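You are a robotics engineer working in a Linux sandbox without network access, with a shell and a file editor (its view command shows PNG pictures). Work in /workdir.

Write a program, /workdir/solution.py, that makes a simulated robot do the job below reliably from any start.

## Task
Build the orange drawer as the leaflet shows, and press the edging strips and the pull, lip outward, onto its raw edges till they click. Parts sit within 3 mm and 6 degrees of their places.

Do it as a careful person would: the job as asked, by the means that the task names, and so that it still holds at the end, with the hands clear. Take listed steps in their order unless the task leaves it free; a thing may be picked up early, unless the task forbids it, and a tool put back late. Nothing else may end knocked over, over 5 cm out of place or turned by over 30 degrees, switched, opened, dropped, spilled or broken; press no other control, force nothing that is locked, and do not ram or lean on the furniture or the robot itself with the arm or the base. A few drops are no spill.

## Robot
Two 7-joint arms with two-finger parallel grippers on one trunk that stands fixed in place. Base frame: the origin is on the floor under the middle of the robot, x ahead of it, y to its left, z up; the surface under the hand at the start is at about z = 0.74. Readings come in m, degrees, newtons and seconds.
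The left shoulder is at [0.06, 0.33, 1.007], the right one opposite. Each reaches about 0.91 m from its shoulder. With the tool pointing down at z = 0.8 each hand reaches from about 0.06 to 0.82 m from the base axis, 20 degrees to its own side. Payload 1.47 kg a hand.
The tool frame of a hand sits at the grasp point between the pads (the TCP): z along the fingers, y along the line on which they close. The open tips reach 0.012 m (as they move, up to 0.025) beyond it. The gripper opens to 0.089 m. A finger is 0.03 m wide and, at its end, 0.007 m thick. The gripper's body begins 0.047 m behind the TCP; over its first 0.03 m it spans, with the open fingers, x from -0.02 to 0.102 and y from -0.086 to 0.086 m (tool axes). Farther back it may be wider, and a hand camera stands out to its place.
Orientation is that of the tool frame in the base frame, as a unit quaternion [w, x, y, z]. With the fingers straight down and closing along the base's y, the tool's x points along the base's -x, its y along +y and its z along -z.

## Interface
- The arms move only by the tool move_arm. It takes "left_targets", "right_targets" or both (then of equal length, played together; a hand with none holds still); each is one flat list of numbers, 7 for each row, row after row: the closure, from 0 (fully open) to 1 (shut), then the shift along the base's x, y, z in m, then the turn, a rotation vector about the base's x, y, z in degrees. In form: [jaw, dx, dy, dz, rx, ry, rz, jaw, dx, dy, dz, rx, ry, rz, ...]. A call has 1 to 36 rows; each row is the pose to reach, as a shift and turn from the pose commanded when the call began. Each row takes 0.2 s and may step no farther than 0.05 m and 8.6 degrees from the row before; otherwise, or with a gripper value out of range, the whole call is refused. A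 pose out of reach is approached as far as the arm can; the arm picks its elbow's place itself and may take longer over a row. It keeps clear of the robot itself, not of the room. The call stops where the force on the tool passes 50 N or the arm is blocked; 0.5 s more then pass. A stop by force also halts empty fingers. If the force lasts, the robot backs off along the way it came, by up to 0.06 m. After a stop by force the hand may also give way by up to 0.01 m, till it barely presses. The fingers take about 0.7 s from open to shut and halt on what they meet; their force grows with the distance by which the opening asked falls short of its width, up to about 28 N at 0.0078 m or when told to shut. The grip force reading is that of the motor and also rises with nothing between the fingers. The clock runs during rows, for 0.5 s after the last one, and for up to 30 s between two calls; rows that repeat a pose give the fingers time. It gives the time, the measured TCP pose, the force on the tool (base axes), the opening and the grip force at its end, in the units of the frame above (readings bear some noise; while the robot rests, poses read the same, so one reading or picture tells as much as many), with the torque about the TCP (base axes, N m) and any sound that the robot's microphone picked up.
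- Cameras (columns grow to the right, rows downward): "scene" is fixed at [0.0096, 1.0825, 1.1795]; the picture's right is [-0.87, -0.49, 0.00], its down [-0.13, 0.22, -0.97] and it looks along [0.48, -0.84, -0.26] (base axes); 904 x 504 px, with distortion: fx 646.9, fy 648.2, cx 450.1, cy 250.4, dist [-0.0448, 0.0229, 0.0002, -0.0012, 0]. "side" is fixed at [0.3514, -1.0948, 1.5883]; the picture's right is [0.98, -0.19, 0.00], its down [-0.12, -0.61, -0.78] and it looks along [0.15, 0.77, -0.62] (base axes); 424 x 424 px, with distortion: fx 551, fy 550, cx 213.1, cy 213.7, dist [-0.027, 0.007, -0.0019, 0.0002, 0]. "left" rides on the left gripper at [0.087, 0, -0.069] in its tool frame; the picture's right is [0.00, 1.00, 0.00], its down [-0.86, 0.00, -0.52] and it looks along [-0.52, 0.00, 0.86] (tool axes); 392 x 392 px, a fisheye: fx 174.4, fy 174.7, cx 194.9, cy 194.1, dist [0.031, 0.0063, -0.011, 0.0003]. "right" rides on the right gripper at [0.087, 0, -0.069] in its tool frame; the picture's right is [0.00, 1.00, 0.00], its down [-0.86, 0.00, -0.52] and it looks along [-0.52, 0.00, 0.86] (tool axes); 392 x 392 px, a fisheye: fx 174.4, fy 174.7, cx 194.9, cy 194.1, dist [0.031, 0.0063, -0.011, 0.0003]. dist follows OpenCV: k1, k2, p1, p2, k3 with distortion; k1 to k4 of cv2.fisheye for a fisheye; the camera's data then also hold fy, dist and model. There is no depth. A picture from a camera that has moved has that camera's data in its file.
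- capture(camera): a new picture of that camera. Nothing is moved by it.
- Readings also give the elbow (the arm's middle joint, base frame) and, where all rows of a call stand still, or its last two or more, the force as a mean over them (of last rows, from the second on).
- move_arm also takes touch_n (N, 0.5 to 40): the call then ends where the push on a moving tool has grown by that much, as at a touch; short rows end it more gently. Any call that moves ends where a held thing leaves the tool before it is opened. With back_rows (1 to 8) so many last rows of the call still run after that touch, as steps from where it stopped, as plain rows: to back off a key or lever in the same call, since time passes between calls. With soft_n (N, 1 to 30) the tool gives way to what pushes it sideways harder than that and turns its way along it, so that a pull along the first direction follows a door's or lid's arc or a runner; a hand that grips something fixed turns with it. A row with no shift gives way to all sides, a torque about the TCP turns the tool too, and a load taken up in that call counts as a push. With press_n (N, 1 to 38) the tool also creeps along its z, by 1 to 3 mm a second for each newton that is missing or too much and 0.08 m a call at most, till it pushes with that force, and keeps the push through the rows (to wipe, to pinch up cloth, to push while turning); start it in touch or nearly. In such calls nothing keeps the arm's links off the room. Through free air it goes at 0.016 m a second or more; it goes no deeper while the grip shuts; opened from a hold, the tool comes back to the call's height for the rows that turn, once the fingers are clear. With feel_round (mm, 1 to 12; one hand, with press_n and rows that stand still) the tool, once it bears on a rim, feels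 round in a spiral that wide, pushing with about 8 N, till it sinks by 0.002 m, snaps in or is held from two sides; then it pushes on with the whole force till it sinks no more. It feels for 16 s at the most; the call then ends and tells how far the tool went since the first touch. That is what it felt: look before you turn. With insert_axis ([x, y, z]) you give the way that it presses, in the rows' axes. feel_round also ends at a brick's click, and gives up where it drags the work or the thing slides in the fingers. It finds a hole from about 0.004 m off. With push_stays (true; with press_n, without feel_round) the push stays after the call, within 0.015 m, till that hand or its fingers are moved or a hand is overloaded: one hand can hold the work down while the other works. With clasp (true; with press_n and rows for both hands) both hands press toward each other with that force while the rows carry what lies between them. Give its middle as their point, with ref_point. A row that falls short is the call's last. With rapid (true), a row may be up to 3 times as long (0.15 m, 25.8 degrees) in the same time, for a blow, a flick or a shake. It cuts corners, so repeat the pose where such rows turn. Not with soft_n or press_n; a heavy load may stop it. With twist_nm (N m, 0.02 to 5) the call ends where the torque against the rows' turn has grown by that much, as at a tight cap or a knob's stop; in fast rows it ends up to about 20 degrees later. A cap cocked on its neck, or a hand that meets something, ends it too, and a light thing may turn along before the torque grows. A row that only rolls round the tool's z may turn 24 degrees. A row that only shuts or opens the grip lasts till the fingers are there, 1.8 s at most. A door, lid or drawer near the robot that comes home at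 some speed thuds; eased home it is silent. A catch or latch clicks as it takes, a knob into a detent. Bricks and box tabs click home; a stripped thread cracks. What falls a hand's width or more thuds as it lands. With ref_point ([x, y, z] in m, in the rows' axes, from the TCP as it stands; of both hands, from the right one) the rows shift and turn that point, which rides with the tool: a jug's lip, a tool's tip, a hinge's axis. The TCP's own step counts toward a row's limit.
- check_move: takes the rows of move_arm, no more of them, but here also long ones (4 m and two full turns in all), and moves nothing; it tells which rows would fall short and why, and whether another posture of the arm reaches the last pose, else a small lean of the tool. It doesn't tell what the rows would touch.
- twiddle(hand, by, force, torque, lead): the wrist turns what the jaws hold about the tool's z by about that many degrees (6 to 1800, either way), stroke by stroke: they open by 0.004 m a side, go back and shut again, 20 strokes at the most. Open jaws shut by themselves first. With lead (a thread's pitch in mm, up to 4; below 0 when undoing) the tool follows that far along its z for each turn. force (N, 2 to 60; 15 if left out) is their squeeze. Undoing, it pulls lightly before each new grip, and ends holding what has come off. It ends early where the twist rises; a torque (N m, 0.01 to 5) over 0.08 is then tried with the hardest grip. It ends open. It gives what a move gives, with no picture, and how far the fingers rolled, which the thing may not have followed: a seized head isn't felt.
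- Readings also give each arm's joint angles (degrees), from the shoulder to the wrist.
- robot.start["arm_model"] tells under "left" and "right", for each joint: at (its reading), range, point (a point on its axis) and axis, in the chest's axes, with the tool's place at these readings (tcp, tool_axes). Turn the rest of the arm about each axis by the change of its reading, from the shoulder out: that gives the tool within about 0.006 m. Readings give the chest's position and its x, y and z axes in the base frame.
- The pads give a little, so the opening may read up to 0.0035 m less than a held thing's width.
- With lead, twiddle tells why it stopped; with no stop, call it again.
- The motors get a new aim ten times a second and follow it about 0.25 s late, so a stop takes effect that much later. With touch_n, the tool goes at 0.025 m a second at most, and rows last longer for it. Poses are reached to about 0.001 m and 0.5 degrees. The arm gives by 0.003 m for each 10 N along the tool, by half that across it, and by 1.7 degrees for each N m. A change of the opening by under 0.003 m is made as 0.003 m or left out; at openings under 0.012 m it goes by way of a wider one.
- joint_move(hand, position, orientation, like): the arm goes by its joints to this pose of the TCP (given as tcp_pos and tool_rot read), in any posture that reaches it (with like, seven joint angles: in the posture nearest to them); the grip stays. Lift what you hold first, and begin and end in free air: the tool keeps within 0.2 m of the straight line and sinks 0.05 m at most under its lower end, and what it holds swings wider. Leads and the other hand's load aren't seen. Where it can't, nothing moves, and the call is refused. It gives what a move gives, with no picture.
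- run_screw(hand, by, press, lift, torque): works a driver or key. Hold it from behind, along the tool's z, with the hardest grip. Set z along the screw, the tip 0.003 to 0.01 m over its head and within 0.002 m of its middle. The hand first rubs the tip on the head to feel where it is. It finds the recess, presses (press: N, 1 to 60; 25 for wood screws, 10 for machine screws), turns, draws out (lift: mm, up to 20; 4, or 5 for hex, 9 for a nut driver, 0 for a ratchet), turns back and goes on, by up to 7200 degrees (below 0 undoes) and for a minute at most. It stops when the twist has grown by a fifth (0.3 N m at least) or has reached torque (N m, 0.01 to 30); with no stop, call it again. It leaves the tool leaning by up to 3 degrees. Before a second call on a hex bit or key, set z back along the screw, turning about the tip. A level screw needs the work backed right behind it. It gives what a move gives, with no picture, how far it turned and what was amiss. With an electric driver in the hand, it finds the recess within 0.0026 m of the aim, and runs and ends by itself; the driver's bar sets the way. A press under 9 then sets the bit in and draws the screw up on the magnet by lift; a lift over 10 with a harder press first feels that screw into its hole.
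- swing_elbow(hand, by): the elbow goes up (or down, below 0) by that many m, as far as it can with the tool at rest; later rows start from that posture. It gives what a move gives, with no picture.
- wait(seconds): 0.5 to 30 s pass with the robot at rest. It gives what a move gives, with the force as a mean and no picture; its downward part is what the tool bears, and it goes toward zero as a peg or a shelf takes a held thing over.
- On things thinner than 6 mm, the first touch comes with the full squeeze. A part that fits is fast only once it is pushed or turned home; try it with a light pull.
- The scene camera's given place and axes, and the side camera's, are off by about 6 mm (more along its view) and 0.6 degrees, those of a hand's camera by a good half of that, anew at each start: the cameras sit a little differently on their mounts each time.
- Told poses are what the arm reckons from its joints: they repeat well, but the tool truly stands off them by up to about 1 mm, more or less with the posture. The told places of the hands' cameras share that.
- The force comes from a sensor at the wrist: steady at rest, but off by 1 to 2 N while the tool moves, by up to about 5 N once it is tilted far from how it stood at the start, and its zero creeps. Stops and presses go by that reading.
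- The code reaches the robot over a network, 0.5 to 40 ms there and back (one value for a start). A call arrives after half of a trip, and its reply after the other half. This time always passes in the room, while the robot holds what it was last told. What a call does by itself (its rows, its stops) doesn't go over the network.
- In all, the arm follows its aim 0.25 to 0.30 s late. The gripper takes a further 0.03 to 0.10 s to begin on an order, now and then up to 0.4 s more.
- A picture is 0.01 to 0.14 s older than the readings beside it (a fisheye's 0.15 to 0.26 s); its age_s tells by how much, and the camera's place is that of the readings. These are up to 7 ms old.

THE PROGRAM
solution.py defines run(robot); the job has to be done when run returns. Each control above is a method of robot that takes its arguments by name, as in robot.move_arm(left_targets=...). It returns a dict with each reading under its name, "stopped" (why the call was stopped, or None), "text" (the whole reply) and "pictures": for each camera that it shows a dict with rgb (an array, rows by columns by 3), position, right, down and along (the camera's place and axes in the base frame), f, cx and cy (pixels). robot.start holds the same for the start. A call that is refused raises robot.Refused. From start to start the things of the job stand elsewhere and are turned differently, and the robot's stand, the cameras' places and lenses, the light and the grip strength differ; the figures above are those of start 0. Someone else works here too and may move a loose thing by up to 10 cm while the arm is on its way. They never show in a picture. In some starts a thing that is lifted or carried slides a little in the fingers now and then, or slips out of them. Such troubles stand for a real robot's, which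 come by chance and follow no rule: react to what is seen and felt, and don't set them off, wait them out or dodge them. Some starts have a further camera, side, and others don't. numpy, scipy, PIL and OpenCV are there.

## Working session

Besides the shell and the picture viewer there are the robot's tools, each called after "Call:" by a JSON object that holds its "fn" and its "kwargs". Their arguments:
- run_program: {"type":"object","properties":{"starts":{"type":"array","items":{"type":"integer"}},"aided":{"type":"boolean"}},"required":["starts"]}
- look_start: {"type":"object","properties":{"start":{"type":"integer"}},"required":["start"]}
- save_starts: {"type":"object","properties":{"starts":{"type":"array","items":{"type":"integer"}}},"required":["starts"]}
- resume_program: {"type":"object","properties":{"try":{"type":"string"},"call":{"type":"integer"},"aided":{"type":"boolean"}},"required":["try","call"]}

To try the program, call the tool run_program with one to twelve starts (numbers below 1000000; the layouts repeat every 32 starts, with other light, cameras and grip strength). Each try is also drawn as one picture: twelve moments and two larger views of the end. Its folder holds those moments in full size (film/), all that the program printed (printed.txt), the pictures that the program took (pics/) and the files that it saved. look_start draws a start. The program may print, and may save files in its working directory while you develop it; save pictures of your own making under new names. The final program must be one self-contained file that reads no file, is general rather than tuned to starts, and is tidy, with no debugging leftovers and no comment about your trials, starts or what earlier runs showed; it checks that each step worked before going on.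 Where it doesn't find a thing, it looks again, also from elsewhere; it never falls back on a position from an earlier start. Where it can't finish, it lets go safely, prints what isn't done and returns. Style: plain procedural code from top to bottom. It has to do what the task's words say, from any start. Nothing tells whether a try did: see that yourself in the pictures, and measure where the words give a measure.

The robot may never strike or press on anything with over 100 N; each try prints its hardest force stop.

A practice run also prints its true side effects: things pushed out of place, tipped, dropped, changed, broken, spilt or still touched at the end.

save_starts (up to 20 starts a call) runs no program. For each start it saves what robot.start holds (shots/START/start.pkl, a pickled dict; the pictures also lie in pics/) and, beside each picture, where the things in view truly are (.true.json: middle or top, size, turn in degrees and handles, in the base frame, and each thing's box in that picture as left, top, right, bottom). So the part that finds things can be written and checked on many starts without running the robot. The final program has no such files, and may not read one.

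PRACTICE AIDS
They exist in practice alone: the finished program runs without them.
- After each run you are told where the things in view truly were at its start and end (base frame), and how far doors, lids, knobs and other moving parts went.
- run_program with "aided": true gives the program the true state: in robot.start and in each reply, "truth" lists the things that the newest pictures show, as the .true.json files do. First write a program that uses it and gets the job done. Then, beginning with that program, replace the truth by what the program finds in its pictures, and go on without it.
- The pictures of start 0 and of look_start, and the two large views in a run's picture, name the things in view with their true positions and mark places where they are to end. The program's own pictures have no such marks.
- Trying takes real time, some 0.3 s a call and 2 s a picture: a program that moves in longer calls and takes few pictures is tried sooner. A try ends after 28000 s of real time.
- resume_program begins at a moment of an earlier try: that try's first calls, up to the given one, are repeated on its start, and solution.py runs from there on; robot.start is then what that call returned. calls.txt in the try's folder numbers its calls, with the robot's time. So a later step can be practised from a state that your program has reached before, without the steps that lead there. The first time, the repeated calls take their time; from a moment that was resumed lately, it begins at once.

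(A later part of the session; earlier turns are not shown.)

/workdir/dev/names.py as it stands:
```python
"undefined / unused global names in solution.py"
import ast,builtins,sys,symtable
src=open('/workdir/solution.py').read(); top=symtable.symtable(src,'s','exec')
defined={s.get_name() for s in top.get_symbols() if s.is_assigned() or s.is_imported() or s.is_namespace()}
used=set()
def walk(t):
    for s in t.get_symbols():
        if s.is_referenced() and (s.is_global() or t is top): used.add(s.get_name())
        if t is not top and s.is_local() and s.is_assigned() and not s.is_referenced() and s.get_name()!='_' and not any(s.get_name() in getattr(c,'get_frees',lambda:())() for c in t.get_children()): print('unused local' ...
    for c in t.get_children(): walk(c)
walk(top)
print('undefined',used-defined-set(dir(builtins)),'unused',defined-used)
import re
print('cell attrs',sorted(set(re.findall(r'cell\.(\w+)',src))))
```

```bash
cd /workdir && cat src/e_grip.py
```

```text
# ---------------------------------------------------------------- taking hold of parts

FINGER_SHAPE = np.array([[0, 0], [0, 7], [15, 14], [30, 15], [45, 20], [58, 38], [72, 65]]) / 1000
RACK_HEIGHT = 0.021


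def grasp(kind, way, roll, along, deepest=0.028):
    """A grip across a part. way (1 or -1) tells toward which end the camera stands; along counts
    toward that end, and roll about that direction, with 0 for a grip from the part's top."""
    turned = flat(0, 0, 0, 90 - 90 * way) @ rolled(roll)
    between = [solid for solid in SOLIDS[kind] if solid[0, 0] - 0.018 < way * along < solid[1, 0] + 0.018]
    points = apply(inv(turned), corners(between))
    low, high = points.min(0), points.max(0)
    width = high[1] - low[1]
    depth = min(high[2] - low[2] + 0.002, deepest,
                deepest if kind in WALLS else 0.0065 if kind in STRIPS and roll == 0 else 0.018)
    pose = turned @ frame((along, (low[1] + high[1]) / 2, high[2] + tip_length(width) - depth)) @ DOWN
    return SimpleNamespace(pose=pose, width=width, depth=depth, roll=roll, along=along, way=way)


def usual_along(kind):
    """Near the middle of a part, with one of its ends still in the camera's view."""
    return max(0, SIZE[kind][0] / 2 - 0.106)


def end_along(kind):
    return min(SIZE[kind][0] / 2 - 0.015, 0.075)


def hold_of(part):
    """How the finger tips stand on a held part, in the terms of grasp."""
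    way = 1 if part.grip[0, 0] > 0 else -1
    tips = flat(0, 0, 0, 90 - 90 * way) @ inv(part.grip) @ frame((0, 0, TIP)) @ DOWN
    return SimpleNamespace(way=way, roll=bearing([tips[2, 2], -tips[1, 2]]), pitch=np.degrees(np.arcsin(tips[0, 2])),
                           along=tips[0, 3], depth=-tips[2, 3])


def hand_points(width):
    """Points on the outside of the fingers at this opening, and under the camera."""
    fingers = [(x, side * (width / 2 + out), tip_length(width) - up)
               for up, out in FINGER_SHAPE for side in (-1, 1) for x in (-0.016, 0, 0.016)]
    return np.array(fingers + [(x, y, -0.055) for x in (0.075, 0.1) for y in (-0.015, 0.015)])


def ways_to_sit(kind, place):
    return [place] if kind in ONE_WAY else [place, place @ HALF_TURN]


def grasp_choices(part):
    """Grips from as nearly above as the part allows: from its top if that is up, else by an end."""
    kind, choices = part.kind, []
    for way in (1, -1):
        upright = -way * roll_of(part.pose)
        roll = 90 * round(upright / 90)
        if kind in STRIPS and abs(upright - roll) > (30 if roll == 0 else 22):
            roll = upright
        usual, end = usual_along(kind), end_along(kind)
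        for along in (usual, usual - 0.018, usual + 0.018, usual + 0.035, end, -end, 1.3 * end, -1.3 * end):
            if abs(along) < SIZE[kind][0] / 2 - 0.01:
                choices += [grasp(kind, way, roll, along, deepest) for deepest in (0.028, 0.011)]
    return choices


def plan_pick(hand, part, place, pictures):
    """The grip, and the tool pose and opening for it, with most room round the fingers and least trouble later."""
    kind, others, plans = part.kind, obstacles(part), []
    for grip, gap in product(grasp_choices(part), (0.008, 0.004)):
        pivot = (0, 0, tip_length(grip.width) - grip.depth / 2)
        ideal = part.pose @ grip.pose
        slant = roll_of(ideal @ DOWN)
        goal = leaned(hand, nudge(ideal @ frame(pivot), [0, 0, 0, np.clip(slant, -28, 28) - slant, 0, 0]) @ ideal, pivot)
        askew = offset(ideal, goal)[3:]
        width = min(OPEN, grip.width + 2 * gap + np.radians(abs(askew)) @ [grip.depth, 0, 0.03])
        points = apply(goal, hand_points(width))
        lowest = min(points[:, 2].min(), apply(goal, hand_points(grip.width))[:, 2].min())
        lift = max(0, TABLE + 0.001 - lowest)
        cost = 0.25 * np.linalg.norm(askew) + 3 * lift / grip.depth - 100 * (gap + grip.depth)
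        cost += 2500 * max(0, 0.005 - distances(points, others).min())
        if lowest < TABLE + RACK_HEIGHT:
            cost += 6 * np.mean(~bare(pictures, points[:12]))
        cost += 8 * sum(np.linalg.norm((goal - failed)[:2, 3]) < 0.012 for failed in cell.blocked)
        cost += (wrist_turn(hand, goal) / 110) ** 4
        if grip.roll == 0:
            cost += 40 * abs(grip.along - usual_along(kind)) + 3 * (not end_in_view(kind, grip.along))
            cost += 3 * (not reaches(hand, kind, place, inv(grip.pose)))
            cost += min((wrist_turn(hand, cell.drawer @ seat @ grip.pose) / 110) ** 4 for seat in ways_to_sit(kind, place))
        else:
            cost += 40 * abs(abs(grip.along) - end_along(kind)) + 1.5 * (hands_apart(hand, grip.roll, 0) is None)
        held = inv(nudge(grip.pose @ frame(pivot), [0, 0, -1000 * lift, 0, askew[1], 0]) @ grip.pose)
        plans.append(SimpleNamespace(cost=cost, grip=grip, goal=raised(goal, lift), width=width, held=held,
                                     start=frame(-ideal[:3, 2] * (grip.depth + 0.012)) @ raised(goal, lift)))
    return min(plans, key=lambda plan: plan.cost)


def forget(part):
    cell.loose = [other for other in cell.loose if other is not part]
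    cell.last_seen[part.kind] = part.pose


def shut_on(hand, width):
    """Shut the fingers. Returns whether they hold something of about this width."""
    set_jaw(hand, 0)
    log(' gripped', opening(hand) * 1000, 'of', width * 1000, force(hand), cell.reading[hand + '_torque'])  # DEV
    return max(0.002, width - 0.006) < opening(hand) < width + 0.004


def pick(hand, part, place):
    """Take a loose part and lift it, having checked that it still lies as it did."""
    kind = part.kind
    pictures = examine(hand, part) if part.fallen or kind in STRIPS else []
    park(OTHER[hand])
    plan = plan_pick(hand, part, place, pictures or cell.views)
    cell.jaw[hand] = plan.width
    travel(hand, plan.start)
    picture = snap(hand)
    seen = fit([picture], alone(kind), part.pose, (2, 2, 0.5, 0.1, 0.2, 1), (12, 3, 2), obstacles(part))
    log('pick', hand, kind, seen.score, seen.ends, seen.change, 'roll', plan.grip.roll, 'along', plan.grip.along * 1000, 'cost', plan.cost)  # DEV
    if seen.score < 0.42 or seen.ends < 0.15:
        forget(part)
        raise RuntimeError(f'the {kind} is no longer where it was seen')
    shift = seen.pose @ inv(part.pose) if not pictures or abs(seen.change[:2]).max() > 2 else np.eye(4)
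    part.pose, goal = shift @ part.pose, shift @ plan.goal
    if move(hand, leaned(hand, shift @ plan.start), 0.02, touch_n=8):
        move(hand, goal, 0.004, touch_n=6)
    short = np.linalg.norm((tool(hand) - goal)[:3, 3])
    forget(part)
    if short > max(0.0025, 0.35 * plan.grip.depth) or not shut_on(hand, plan.grip.width):
        cell.blocked.append(goal)
        set_jaw(hand, plan.width)
        back_off(hand, 0.04)
        raise RuntimeError(f'the fingers did not get round the {kind}')
    part.grip, part.grasp = frame((0, 0, offset(tool(hand), goal)[2] / 1000)) @ plan.held, plan.grip
    cell.held[hand] = part
    move(hand, leaned(hand, raised(cell.aim[hand], 0.025)), 0.01)


def measure_grip(hand, pictures, blockers=(), afresh=True):
    """See how the part sits in the fingers, in which it may have slid or swung.
    Unless measured afresh, it is taken to have kept its place lengthwise."""
    part, axes = cell.held[hand], pictures[0].tool @ frame((0, 0, TIP - 0.01))
    loose = 0.4 if part.kind in STRIPS else 1
    spread = np.array([1.5 if afresh else 0.3, 0.7, loose, 0.1, 0.7 * loose, 0.4])
    if len(pictures) > 1:
        spread = np.array([2, 1.5, 1.5, 2 if part.grasp.roll % 90 or part.kind == 'pull' else 0.1, 1, 0.7])

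    def best_from(pose, changes, spread, ends_weight, doubt):
        fits = [fit(pictures, alone(part.kind), nudge(axes, change) @ pose, spread, (12, 3, 2), blockers, axes)
                for change in changes]
        return max(fits, key=lambda seen: seen.score + ends_weight * seen.ends
                   - doubt * min(1, np.linalg.norm(offset(pose, seen.pose)) / 6))

    expected = pictures[0].tool @ part.grip
    slips = product([0], [0], np.arange(0, part.grasp.depth * 1000 - 3, 4), [0], range(-16, 17, 4), [0])
    seen = best_from(expected, slips, spread, 0.05, 0.06 / loose)
    if afresh:
        shifts = [(along, 0, 0, 0, 0, 0) for along in range(-18, 19, 6)]
        seen = best_from(seen.pose, shifts, spread * [1, 1, 0.2, 1, 0.2, 1], 1, 0.3)
    log(' held', seen.score, seen.ends, offset(axes, seen.pose @ inv(expected) @ axes))  # DEV
    if seen.score < 0.4:
        raise RuntimeError(f'the {part.kind} does not sit in the fingers as it should')
    part.grip = inv(pictures[0].tool) @ seen.pose


def end_in_view(kind, along):
    return 0.045 < SIZE[kind][0] / 2 - along < 0.122


def stretch_over(hand, kind, seat, grip):
    """The arm's stretch when it lines a part up over a seat."""
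    return stretch(hand, raised(seat @ inv(grip), WAY_IN[kind][0, 0]))


def reaches(hand, kind, place, grip):
    return any(stretch_over(hand, kind, cell.drawer @ way, grip) < REACH + 0.004 for way in ways_to_sit(kind, place))


def ready(hand, place):
    """Whether the hand can set its part in place as it holds it now."""
    part = cell.held[hand]
    hold = hold_of(part)
    return (abs(hold.roll) < 10 and abs(hold.pitch) < (22 if part.kind in WALLS else 8)
            and hold.depth > (0.003 if part.kind in STRIPS else 0.007)
            and end_in_view(part.kind, hold.along) and reaches(hand, part.kind, place, part.grip))


def hands_apart(giver, giver_roll, taker_roll):
    """The angle between two hands that hold one part at these rolls; None where they can't meet so."""
    angle = SIDE[giver] * (taker_roll - giver_roll) % 360
    return angle if 68 < angle < 202 else None


def hand_over(giver, place):
    """Pass the part to the other hand, which takes it by its top if it can, and else so that the
    first hand can take it back that way. Returns the hand that holds it."""
    taker, part = OTHER[giver], cell.held[giver]
    kind, hold = part.kind, hold_of(part)
    final = grasp(kind, hold.way, 0, usual_along(kind))
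    if not any(reaches(hand, kind, place, inv(final.pose)) for hand in HANDS):
        raise RuntimeError(f'neither hand reaches the place of the {kind}')
    grips = [final] * reaches(taker, kind, place, inv(final.pose))
    grips += [grasp(kind, hold.way, SIDE[giver] * roll, end * end_along(kind)) for roll in (180, 90, 270) for end in (-1, 1)]
    grip = next(grip for grip in grips if hands_apart(giver, hold.roll, grip.roll) and abs(grip.along - hold.along) > 0.042)
    roll = -SIDE[giver] * hands_apart(giver, hold.roll, grip.roll) / 2 - hold.roll
    meeting = frame((max(0.42, cell.turning_x - 0.05), 0, TABLE + 0.21)) @ rolled(roll) @ flat(0, 0, 0, 90 - 90 * hold.way)
    meeting = meeting @ inv(to_middle(kind))
    log('hand over', giver, kind, np.array([hold.roll, hold.pitch, hold.along * 1000, hold.depth * 1000]), 'to', grip.roll, grip.along * 1000)  # DEV
    park(taker)
    cell.jaw[taker] = min(OPEN, grip.width + 0.024)
    if not (travel(giver, meeting @ inv(part.grip)) and travel(taker, meeting @ grip.pose @ frame((0, 0, -0.06)))):
        raise RuntimeError('the hands could not meet')
    for distance in (grip.depth + 0.012, 0):
        pictures = [snap(giver), snap(taker)]
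        measure_grip(giver, pictures, [(picture.tool, picture.gripper) for picture in pictures])
        if not move(taker, tool(giver) @ part.grip @ grip.pose @ frame((0, 0, -distance)), 0.005, touch_n=4):
            back_off(taker, 0.06)
            raise RuntimeError(f'the second hand met the {kind} too soon')
    if not shut_on(taker, grip.width):
        set_jaw(taker, grip.width + 0.024)
        back_off(taker, 0.06)
        raise RuntimeError(f'the second hand did not get hold of the {kind}')
    cell.held[giver], cell.held[taker] = None, part
    set_jaw(giver, min(OPEN, part.grasp.width + 0.024))
    part.grip, part.grasp = inv(grip.pose), grip
    back_off(giver, 0.06)
    park(giver)
    return taker


def free_spot(hand, kind):
    """The nearest place within easy reach, beside the drawer's lane, where the table is bare."""
    length = SIZE[kind][0] + 0.03
    patch = np.array(list(product(np.linspace(-length / 2, length / 2, 17), np.linspace(-0.04, 0.04, 7), [0.01])))
    spots = [flat(x, y, TABLE, yaw) for x in np.arange(0.3, cell.turning_x + 0.12, 0.02)
             for y in np.arange(-0.6, 0.7, 0.02) for yaw in (0, 90)]
    spots = [spot for spot in spots if 0.25 < stretch(hand, raised(spot, 0.1) @ DOWN) < REACH - 0.01]
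    for spot in sorted(spots, key=lambda spot: np.linalg.norm((spot - tool(hand))[:2, 3])):
        points = apply(spot, patch)
        if (abs(points[:, 1] - cell.drawer[1, 3]).min() > 0.14 and distances(points, obstacles()).min() > 0.015
                and bare(cell.views, points).all()):
            return spot
    return None


def let_go(hand):
    """Take the push off the held part, open the fingers a little and draw them back."""
    cell.held[hand] = None
    move(hand, raised(cell.aim[hand], max(0, (tool(hand) - cell.aim[hand])[2, 3])))
    set_jaw(hand, opening(hand) + 0.013)
    back_off(hand, 0.04)


def put_down(hand):
    """Set the held part down on a free spot, or else where it was taken from."""
    part = cell.held[hand]
    spot = free_spot(hand, part.kind)
    spot = level(part.pose) if spot is None else spot
    pose = spot @ frame(turn=(0, hold_of(part).pitch, 0)) @ DOWN
    pose = min((pose, spot @ HALF_TURN @ inv(spot) @ pose), key=lambda pose: abs(wrist_turn(hand, pose)))
    points = apply(pose @ part.grip, corners(SOLIDS[part.kind]))
    pose = frame((*(spot[:2, 3] - points[:, :2].mean(0)), TABLE - points[:, 2].min())) @ pose
    log('put down', part.kind, offset(np.eye(4), spot))  # DEV
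    park(OTHER[hand])
    travel(hand, pose)
    if move(hand, leaned(hand, raised(pose, 0.008)), 0.01, touch_n=4):
        move(hand, leaned(hand, raised(pose, -0.01)), 0.0015, touch_n=2.5)
    part.pose, part.fallen = tool(hand) @ part.grip, True
    cell.loose.append(part)
    let_go(hand)
```

```bash
cd /workdir && cat src/f_build.py; cat src/z_dev.py dev/drops.py
```

```text
# ---------------------------------------------------------------- building

def usual_hand(kind):
    return 'left' if kind in WALLS or kind == 'pull' else 'right'


def locate_drawer():
    """Find the drawer, looking from farther and farther round if need be."""
    x, y = cell.drawer[:2, 3]
    for ahead, aside in ((0, 0), (0.1, 0.05), (-0.1, -0.05), (0, 0.22), (0, -0.22)):
        hand = 'left' if y + aside > 0.15 else 'right'
        pictures = [look_from(hand, viewpoint(hand, x + ahead + dx, y + aside + dy, 0.33, 20))
                    for dx, dy in ((-0.1, -0.02), (0, 0.07), (0.08, -0.05))]
        if find_drawer(pictures):
            cell.unsure = False
            return
    raise RuntimeError("the drawer's bottom is nowhere to be seen")


def measure_drawer(picture, blockers=()):
    seen = fit([picture], cell.built, cell.drawer, (2, 2, 0.7, 0.05, 0.05, 0.8), (10, 3, 2), blockers)
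    log(' drawer', seen.score, seen.change[[0, 1, 2, 5]])  # DEV
    if seen.score < 0.55:
        raise RuntimeError('the drawer is no longer where it was seen')
    cell.drawer = level(seen.pose)


def pressing_way(hand):
    """The arm gives outward under a push, so it has to press a little inward to push straight down."""
    return np.r_[-0.33 * unit(tool(hand)[:2, 3] - SHOULDER[hand][:2]), -1]


def press(hand, point, push, drag=0.0):
    """Press on a point of the drawer with the shut fingers, if they meet it at about its height,
    and draw it toward the robot by drag. Returns how much too high the point then stands."""
    tip, height = tip_length(0), BOTTOM_HEIGHT + point[2, 3]
    goal = min((cell.drawer @ point @ flat(0, 0, tip, turn) @ DOWN for turn in (0, 180)),
               key=lambda pose: abs(wrist_turn(hand, pose)))
    goal = leaned(hand, goal, (0, 0, tip))

    def excess():
        return apply(tool(hand), list(product((-0.01, 0.01), (-0.004, 0.004), [tip])))[:, 2].min() - height

    over = leaned(hand, raised(goal, 0.028))
    away = abs(offset(over, tool(hand)))
    if drag or away[:3].max() > 160 or away[3:].max() > 25 or not move(hand, over):
        travel(hand, goal)
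        move(hand, over, 0.02, touch_n=6)
    move(hand, raised(goal, -0.008), 0.004, touch_n=4)
    if abs(excess()) < 0.0055:
        start = cell.aim[hand]
        follow(hand, [start] * 5 + line(start, frame((-drag, 0, 0)) @ start, 0.008),
               press_n=push, insert_axis=pressing_way(hand).tolist())
    result = excess()
    move(hand, leaned(hand, frame((-drag, 0, 0.028 + max(0, result))) @ goal), 0.015)
    return result


def distance_to_drag(margin):
    """How much nearer the drawer has to lie for upright hands to reach its open places, as far as the table goes."""
    room = apply(cell.drawer, DOWELS)[:, 0].min() - cell.table_edge - 0.025 + margin
    shift = 0
    while shift < room and any(
            stretch_over(usual_hand(kind), kind, frame((-shift, 0, 0)) @ cell.drawer @ place,
                         inv(grasp(kind, 1, 0, 0).pose)) > REACH - margin for kind, place in cell.to_do):
        shift += 0.005
    return shift


def bring_near():
    """Draw the drawer within reach if it is not, having cleared its way."""
    if not distance_to_drag(0):
        return
    shift = distance_to_drag(0.015)
    lane = [(frame((-way, 0, 0)) @ cell.drawer, [box(212, 172, 80, -20)]) for way in np.arange(0.01, shift + 0.01, 0.01)]
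    for part in list(cell.loose):
        spine = apply(part.pose, np.linspace(-0.5, 0.5, 11)[:, None] * [SIZE[part.kind][0], 0, 0])
        room = distances(spine, lane)
        if room.min() < 0.016 or room[5] < 0.03:
            hand = usual_hand(part.kind)
            pick(hand, part, dict(STEPS)[part.kind][0])
            measure_grip(hand, [snap(hand)])
            put_down(hand)
    hand = nearer_hand(cell.drawer)
    log('DRAG', shift * 1000, hand, 'edge', cell.table_edge * 1000)  # DEV
    park(OTHER[hand])
    set_jaw(hand, 0)
    middles = [place for kind, place in cell.built if kind == 'bottom' or kind in DIVIDERS]
    press(hand, max(middles, key=lambda place: place[2, 3]), 25, shift)
    cell.drawer = frame((-shift, 0, 0)) @ cell.drawer
    locate_drawer()
    if distance_to_drag(0):
        raise RuntimeError('the drawer did not come along')


def seat_pose(hand, place, height=0.0, aside=0.0):
    """The tool pose at which the held part sits in its place, or so far above it and toward the back."""
    return cell.drawer @ frame((0, aside, height)) @ place @ inv(cell.held[hand].grip)


def measure_both(hand, afresh):
    """See the held part and the drawer in one picture, so that the camera's errors cancel."""
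    picture, part = snap(hand), cell.held[hand]
    measure_grip(hand, [picture], solids_of(cell.built, cell.drawer), afresh)
    measure_drawer(picture, solids_of(alone(part.kind), picture.tool @ part.grip))


def wiggle(hand, radius, twist, depth):
    """Lean the held part lightly on what it bears on, and rub it to and fro in all directions."""
    start = cell.aim[hand]
    middle = frame(depth * pressing_way(hand)) @ start
    poses = [middle]
    for row in range(1, 35):
        out, way = radius * np.sin(row * np.pi / 4), row * np.pi / 32
        poses.append(nudge(middle, [out * np.cos(way), out * np.sin(way), 0, 0, 0, twist * np.sin(row / 2.7)]) @ middle)
    follow(hand, poses + [middle])


def work_down(hand, goal):
    """Lower the held part to a tool pose, wiggling it into its guides where it bears. Returns whether it got there."""
    for vigour in (None, (1.8, 0.3, 0.0015), (2.2, 1, 0.002), (3, 1.6, 0.003)):
        if vigour:
            wiggle(hand, *vigour)
        drift = np.clip((tool(hand) - cell.aim[hand])[:2, 3], -0.001, 0.001) * (not vigour)
        move(hand, frame((*-drift, 0)) @ goal, 0.0017, touch_n=2.5)
        log(' stage', (goal - seat_pose(hand, cell.to_do[0][1]))[2, 3] * 1000, bool(vigour), offset(level(goal), level(tool(hand)))[[0, 1, 2, 5]])  # DEV
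        if cell.clicked or (tool(hand) - goal)[2, 3] < 0.003:
            return True
    return False


def enter(hand, place):
    """Line the held part up over its place and take it down its way. Returns whether it is in."""
    first, lined_up, *stages = WAY_IN[cell.held[hand].kind]
    if not all(move(hand, seat_pose(hand, place, *stage), 0.01, touch_n=4) for stage in (first, lined_up)):
        return False
    measure_both(hand, afresh=False)
    return all(work_down(hand, seat_pose(hand, place, *stage)) for stage in stages)


def insert(hand, place):
    """Set the held part into its place and let go of it. Returns the hand that did so."""
    part = cell.held[hand]
    for _ in range(8):
        if not ready(hand, place):
            hand = hand_over(hand, place)
            continue
        place = min(ways_to_sit(part.kind, place), key=lambda way: abs(wrist_turn(hand, seat_pose(hand, way)))
                    + 2e4 * max(0, stretch_over(hand, part.kind, cell.drawer @ way, part.grip) - REACH))
        park(OTHER[hand])
        # A little way along from its place, the part's end shows against the plain table.
        travel(hand, seat_pose(hand, place) @ frame((0.028, 0, 0)))
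        measure_both(hand, afresh=True)
        if ready(hand, place) and enter(hand, place):
            break
    else:
        raise RuntimeError(f'the {part.kind} does not go into its place')
    move(hand, raised(cell.aim[hand], -0.012), 0.002, touch_n=6)
    log(' pushed', (tool(hand) - seat_pose(hand, place))[2, 3] * 1000, cell.clicked)  # DEV
    cell.last_seen[part.kind] = cell.drawer @ place
    let_go(hand)
    measure_drawer(snap(hand), solids_of([(part.kind, place)], cell.drawer))
    return hand


def press_home(hand, kind, place):
    """Press a part down along its length, till it stands at its height and, if a strip, has clicked."""
    park(OTHER[hand])
    set_jaw(hand, 0)
    for push in (10, 18) if kind in DIVIDERS else (28, 36):
        heights = []
        for share in (0, -0.3, 0.3) if kind in STRIPS else (-0.3, 0.3):
            heights.append(press(hand, place @ frame((share * SIZE[kind][0], 0, 0)), push))
            if abs(heights[-1]) > 0.007:
                raise RuntimeError(f'the {kind} is not in its place')
        log('PRESSED', kind, np.array(heights) * 1000, cell.clicked)  # DEV
        seated = all(-0.0035 < height < 0.0022 for height in heights[-2:])
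        if seated and (cell.clicked or kind not in STRIPS):
            return
    raise RuntimeError(f'the {kind} has not clicked' if seated else f'the {kind} does not sit in its place')


def fetch(kind, place):
    """Pick up a part of this kind. Returns the hand that holds it."""
    if missing(kind):
        search(kind)
    parts = [part for part in cell.loose if part.kind == kind]
    part = min(parts, key=lambda part: np.linalg.norm((part.pose - cell.drawer)[:2, 3]) - part.fallen)
    hand = usual_hand(kind)
    if stretch(hand, raised(level(part.pose), TIP) @ DOWN) > REACH + 0.13:
        hand = nearer_hand(part.pose)
    pick(hand, part, place)
    return hand


def add_part():
    """Carry out the leaflet's next step."""
    kind, place = cell.to_do[0]
    if cell.unsure:
        locate_drawer()
    bring_near()
    hand = usual_hand(kind) if cell.clicked else insert(fetch(kind, place), place)
    press_home(hand, kind, place)
    cell.built.append(cell.to_do.pop(0))
    cell.clicked = False


def prepare():
    """Find the bottom, set up the cameras on it, and find the loose parts and the table's near edge."""
    locate_drawer()
    cell.turning_x = max(0.4, cell.drawer[0, 3] - 0.03)
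    calibrate('right')
    calibrate('left')
    cell.views = survey(0)
    for kind in WALLS[::-1] + DIVIDERS + STRIPS:
        find_parts(cell.views, kind, WORK_AREA, fallen=False)
    rows = [cell.drawer[:3, 3] + [(-before, y, 0) for y in np.linspace(-0.12, 0.12, 9)]
            for before in np.arange(0.14, 0.4, 0.005)]
    cell.table_edge = cell.drawer[0, 3] - 0.14 - 0.005 * sum(bare(cell.views, row).mean() > 0.3 for row in rows)


def inspect():
    """Look the drawer over, and count what is not seen in its place as still to do."""
    pictures = look_around(nearer_hand(cell.drawer), cell.drawer)
    if not find_drawer(pictures):
        locate_drawer()
        raise RuntimeError('the drawer is no longer where it was seen')
    for step in cell.built[1:]:
        kind, place = step
        others = solids_of([other for other in cell.built if other is not step], cell.drawer)
        seen = fit(pictures, alone(kind), cell.drawer @ place, (1, 1, 0.2, 0.2, 0.2, 0.5), (3, 2), others)
        log('inspect', kind, seen.score, seen.ends, seen.change)  # DEV
        if seen.score < 0.3 or np.linalg.norm(seen.change[:3]) > 3:
            cell.to_do.append(step)


def clear_hands():
    for hand in HANDS:
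        cell.jaw[hand] = OPEN
        park(hand)


def persist(step, tries):
    """Try a step till it works, starting with empty hands after each trouble. Returns whether it did."""
    for _ in range(tries):
        try:
            for hand in HANDS:
                if cell.held[hand]:
                    put_down(hand)
            step()
            return True
        except (RuntimeError, cell.robot.Refused) as trouble:
            print('Trouble:', trouble)
            log('TROUBLE', trouble)  # DEV
            cell.unsure = True
    return False


def run(robot):
    vars(cell).update(
        robot=robot, reading=robot.start, clicked=False, unsure=True, turning_x=0.48,
        drawer=flat(0.52, 0, BOTTOM_HEIGHT, 0), built=alone('bottom'),
        to_do=[(kind, place) for kind, places in STEPS for place in places],
        loose=[], last_seen={}, blocked=[], views=[],
        jaw={hand: OPEN for hand in HANDS}, held={hand: None for hand in HANDS},
        mount={hand: np.eye(4) for hand in HANDS}, tint={hand: np.zeros(2) for hand in HANDS})
    cell.aim = {hand: tool(hand) for hand in HANDS}
    going = persist(prepare, 3)
    while going and cell.to_do:
        going = persist(add_part, 6)
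    going = going and persist(inspect, 2)
    persist(clear_hands, 3)
    if cell.to_do:
        print('Not done:', ', '.join(kind for kind, _ in cell.to_do))
    else:
        print('The drawer is built.' if going else 'Not done: the last look at the drawer')
    log('END', len(cell.to_do))  # DEV
import pickle, time, builtins
np.set_printoptions(precision=2, suppress=True, linewidth=200)
DEV = SimpleNamespace(pics=[], truth=[], calls=0, out=[], t0=time.time())
NAME = {'drawer bottom':'bottom','edge pull strip':'pull','long divider':'long divider','short divider':'short divider','long drawer back':'back','long edging strip':'long strip','short edging strip':'short strip','orange drawer front':'front','slotted drawer side':'side'}
def log(*a):
    with open('log.txt', 'a') as f: builtins.print(f'[{DEV.calls} p{len(DEV.pics)-1}]', *[round(float(x),2) if isinstance(x,(float,np.floating)) else x for x in a], file=f)
def log_call(hand, options):
    r = cell.reading
    extra = [l for l in r['text'].split('\n') if not l.startswith(('left_', 'right_', 'time_s', 'chest', 'left joints', 'right joints'))]
    if extra or options or r['stopped']:
        log('    call', hand, options, np.array(r[hand+'_tcp_pos'])*1000, r[hand+'_force'], r[hand+'_torque'], r[hand+'_grip_width']*1000, ' | '.join(extra).replace('the force on the tool changed by as much as was asked','TOUCH').replace("; the commanded pose now lies on the row's line, as far along as the tool got",''))
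def log_picture(p, data):
    d = dict(vars(p)); del d['image']; d.update(call=DEV.calls, joints=cell.reading[p.hand+'_joint angles'], truth=DEV.truth, mount=cell.mount[p.hand].copy(), state=pickle.dumps({k: v for k, v in vars(cell).items() if k not in ('robot', 'reading', 'views', 'free')}))
    DEV.pics.append(d)
def spy(robot):
    def wrapped(name):
        def call(**kw):
            DEV.calls += 1
            r = getattr(robot, name)(**kw)
            DEV.truth = r.get('truth') or DEV.truth
            return r
        return call
    DEV.truth = robot.start.get('truth', [])
    return SimpleNamespace(start=robot.start, Refused=robot.Refused, **{n: wrapped(n) for n in ('move_arm', 'capture', 'check_move', 'joint_move', 'wait', 'swing_elbow')})
def from_truth(tr):
    out = []
    for t in tr:
        k = NAME.get(t['name'])
        if not k: continue
        b = np.array(SOLIDS[k]); c = (b[:,0].min(0)+b[:,1].max(0))/2
        T = flat(*t['centre'], t['yaw']) @ frame(-c)
        if k == 'bottom': T[2,3] = .756
        out.append(SimpleNamespace(kind=k, pose=T, tilt=t['tilt']))
    return out
def log_truth(kind, pose):
    c = [p for p in from_truth(DEV.truth) if p.kind == kind]
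    if c:
        p = min(c, key=lambda p: np.linalg.norm(p.pose[:3,3]-pose[:3,3])); log('  truth', kind, offset(level(pose), p.pose)[[0,1,2,5]], 'tilt', p.tilt)
def dev_margin(kind, best, fits):
    alt = [s.merit - unrest(kind, s.pose) for s in fits if min(np.linalg.norm(offset(best.pose@h, s.pose)[3:]) for h in [np.eye(4)]+[HALF_TURN]*(kind not in ONE_WAY)) > 25]
    return round(best.merit - unrest(kind, best.pose) - max(alt)) if alt else ''
def log_candidates(kind, cs):
    log('found', kind, ' '.join(('+' if any(q is p for q in cell.loose) else '-') + '%.0f/%.0f/%.0f' % (p.contrast*100, p.score*100, p.ends*100) + ('(%.0f,%.0f,%.0f r%.0f m%s)' % (*p.pose[:3,3]*1000, roll_of(p.pose), p.margin) if any(q is p for q in cell.loose) or p.fallen else '') for p in cs))
real_run = run
def run(robot):
    try:
        real_run(spy(robot))
    finally:
        log('real time', time.time()-DEV.t0, 'cpu', time.process_time())
        pickle.dump(DEV.pics, open('pics.pkl', 'wb'))
        if hasattr(cell, 'free'): np.save('free.npy', cell.free)
# practice: let go of parts on purpose while carrying them, and skip steps that fail
DROP = SimpleNamespace(rng=None, armed=False, share=0.4, done=set())
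_pick, _persist = pick, persist
def pick(hand, part, place):
    _pick(hand, part, place)
    if DROP.rng is None: DROP.rng = np.random.default_rng(int(abs(cell.mount['left'][0, 3]) * 1e9))
    DROP.armed = len(cell.to_do) not in DROP.done and DROP.rng.random() < DROP.share
    DROP.done.add(len(cell.to_do))
_route = route
def route(hand, goal):
    poses = _route(hand, goal)
    if DROP.armed and cell.held[hand]:
        DROP.armed = False
        k = int(DROP.rng.integers(0, max(1, min(len(poses), 17))))
        rows = as_rows(hand, cell.aim[hand], poses[:k])
        cell.jaw[hand] = opening(hand) + 0.006
        rows += as_rows(hand, cell.aim[hand], (poses + poses[-1:] * 3)[k:k + 3])
        cell.reading = listen(cell.robot.move_arm(**{hand + '_targets': rows}))
        cell.aim[hand] = (poses + poses[-1:] * 3)[k + 2]
        log('DROP', cell.held[hand].kind, k, len(poses))
        cell.reading['stopped'] = 'left the tool'
        check_load(hand)
    return poses
def persist(step, tries):
    if step is not add_part: return _persist(step, tries)
    if not _persist(step, 4): log('SKIP', cell.to_do.pop(0)[0]); cell.clicked = False; DROP.skipped = getattr(DROP, 'skipped', 0) + 1
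    return getattr(DROP, 'skipped', 0) < 2
```

```bash
cd /workdir && rm dev/drops.py && sed -i 's/find_parts(cell.views, kind, WORK_AREA, fallen=False)/find_parts(cell.views, kind)/' src/f_build.py && ./mk.sh && grep -c DROP solution.py; python3 dev/names.py | tail -2; ls dev runs | head -150 | tr '\n' ' '; cat lg.sh sm.sh; cat dev/off.py dev/ed.py
```

```text
0
undefined set() unused {'_', 'find_edges', 'log_truth'}
cell attrs ['aim', 'blocked', 'built', 'clicked', 'drawer', 'free', 'held', 'jaw', 'last_seen', 'loose', 'mount', 'reading', 'robot', 'table_edge', 'tint', 'to_do', 'turning_x', 'unsure', 'views']
dev: a_geom_old.py b4.pkl base0.py cal1.py e1.py ed.py f1.py h1.py h2.py h3.py h4.py h5.py j1.py lay.py m0.py m1.py m2.py m3.py m4.py names.py off.py r1.py r2.py r3.py s1.py s2.py s3.py src_v0 t1.py t2.py t3.py t4.py t5.py t6.py tr.py v1.py v2.py v3.py vis0.py vw.py  runs: 003_start18 004_start18 005_start18 006_start18 007_start16 007_start18 008_start1 008_start14 008_start15 008_start16 008_start18 008_start2 008_start27 009_start0 009_start12 009_start13 009_start17 009_start23 009_start25 009_start28 009_start4 009_start5 009_start6 009_start7 009_start8 010_start18 011_start10 012_start0 012_start10 012_start11 012_start15 012_start4 012_start5 012_start6 012_start7 013_start19 013_start24 013_start26 013_start3 013_start31 013_start32 013_start36 013_start39 013_start42 013_start43 013_start47 013_start60 #!/bin/bash
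# lg.sh run_start  : compact log
cat /workdir/runs/$1/log.txt | sed -e 's/  */ /g' -e 's/\[ /[/g' -e "s/'insert_axis': \[[^]]*\]//" -e "s/'//g" -e 's/stopped in row [0-9]* ([a-z]* hand)//' -e 's/the [a-z]* tool went since the first touch//' -e 's/call //'
#!/bin/bash
# sm.sh run : short summary of every start of a run
for d in /workdir/runs/$1_*; do b=$(basename $d); echo "== $b"; /workdir/lg.sh $b | grep -E "TROUBLE|END|DRAG|hand over|put down|UNWIND|SHORT${2:+|$2}" | cut -c1-${W:-110} | head -${N:-14}; done
"offline access to the program's layers and to the pictures of a run"
import glob,pickle,os,sys,time
from vw import sheet
for f in sorted(glob.glob('/workdir/src/[a-y]_*.py')): exec(compile(open(f).read(),f,'exec'))
if 'run' not in globals(): run=None
exec(open('/workdir/src/z_dev.py').read())
log=lambda *a: print(*[round(float(x),2) if isinstance(x,(float,np.floating)) else x for x in a])
def rundir(r):
    return f"/workdir/runs/{r}"
def pics(r):
    out=[];dr=rundir(r)
    files=sorted([f for f in glob.glob(dr+'/pics/*.png') if not os.path.basename(f).startswith('000_')],key=lambda f:int(os.path.basename(f).split('_')[0]))
    for d,f in zip(pickle.load(open(dr+'/pics.pkl','rb')),files):
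        p=SimpleNamespace(**d); p.file=f
        p.rgb=np.ascontiguousarray(cv2.imread(f)[:,:,::-1])
        p.image=p.rgb.astype(np.float32)@np.array([[0.33, 1, -0.5], [0.34, 0, 1], [0.33, -1, -0.5]], np.float32);out.append(p)
        p.image[...,1:]-=p.image[...,:1]*pickle.loads(p.state).get("tint",{}).get(p.hand,0)
    return out
def at(p): vars(cell).update(pickle.loads(p.state)); DEV.truth=p.truth; return p
def draw(p,items,k=2,blockers=()):
    im=cv2.resize(p.rgb,None,fx=k,fy=k,interpolation=cv2.INTER_CUBIC)
    for n,(model,T) in enumerate(items):
        m,h,_=edges_in_view(p,model,T,[b for j,(M,U) in enumerate(items) if j!=n for b in solids_of(M,U)])
        for a,b in zip(project(p,m-h*.35),project(p,m+h*.35)):
            cv2.line(im,tuple(np.int32(((a+.5)*k-.5)*16)),tuple(np.int32(((b+.5)*k-.5)*16)),[(0,255,0),(255,0,255),(0,255,255)][n%3],1,cv2.LINE_AA,4)
    return im
def state_items(p):
    it=[(cell.built,cell.drawer)]
    if cell.held[p.hand]: it.append((alone(cell.held[p.hand].kind),p.tool@cell.held[p.hand].grip))
    return it+[(alone(q.kind),q.pose) for q in cell.loose]
def data(r):
    "pictures of a dataset run by stage, with final mounts"
    P=pics(r); st=[pickle.loads(p.state)['stage'] for p in P]
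    at(P[-1]); T=pickle.loads(P[0].state)['loose']
    return P,st,T
import sys
def sub(f, old, new, n=1):
    p='/workdir/src/'+f; s=open(p).read()
    assert s.count(old)>=1, (f, old)
    assert n!=1 or s.count(old)==1, ('many', f, old)
    open(p,'w').write(s.replace(old,new))
def cut(f, start, end, new):
    p='/workdir/src/'+f; s=open(p).read()
    i=s.index(start); j=s.index(end,i) if end else len(s)
    open(p,'w').write(s[:i]+new+s[j:])
```

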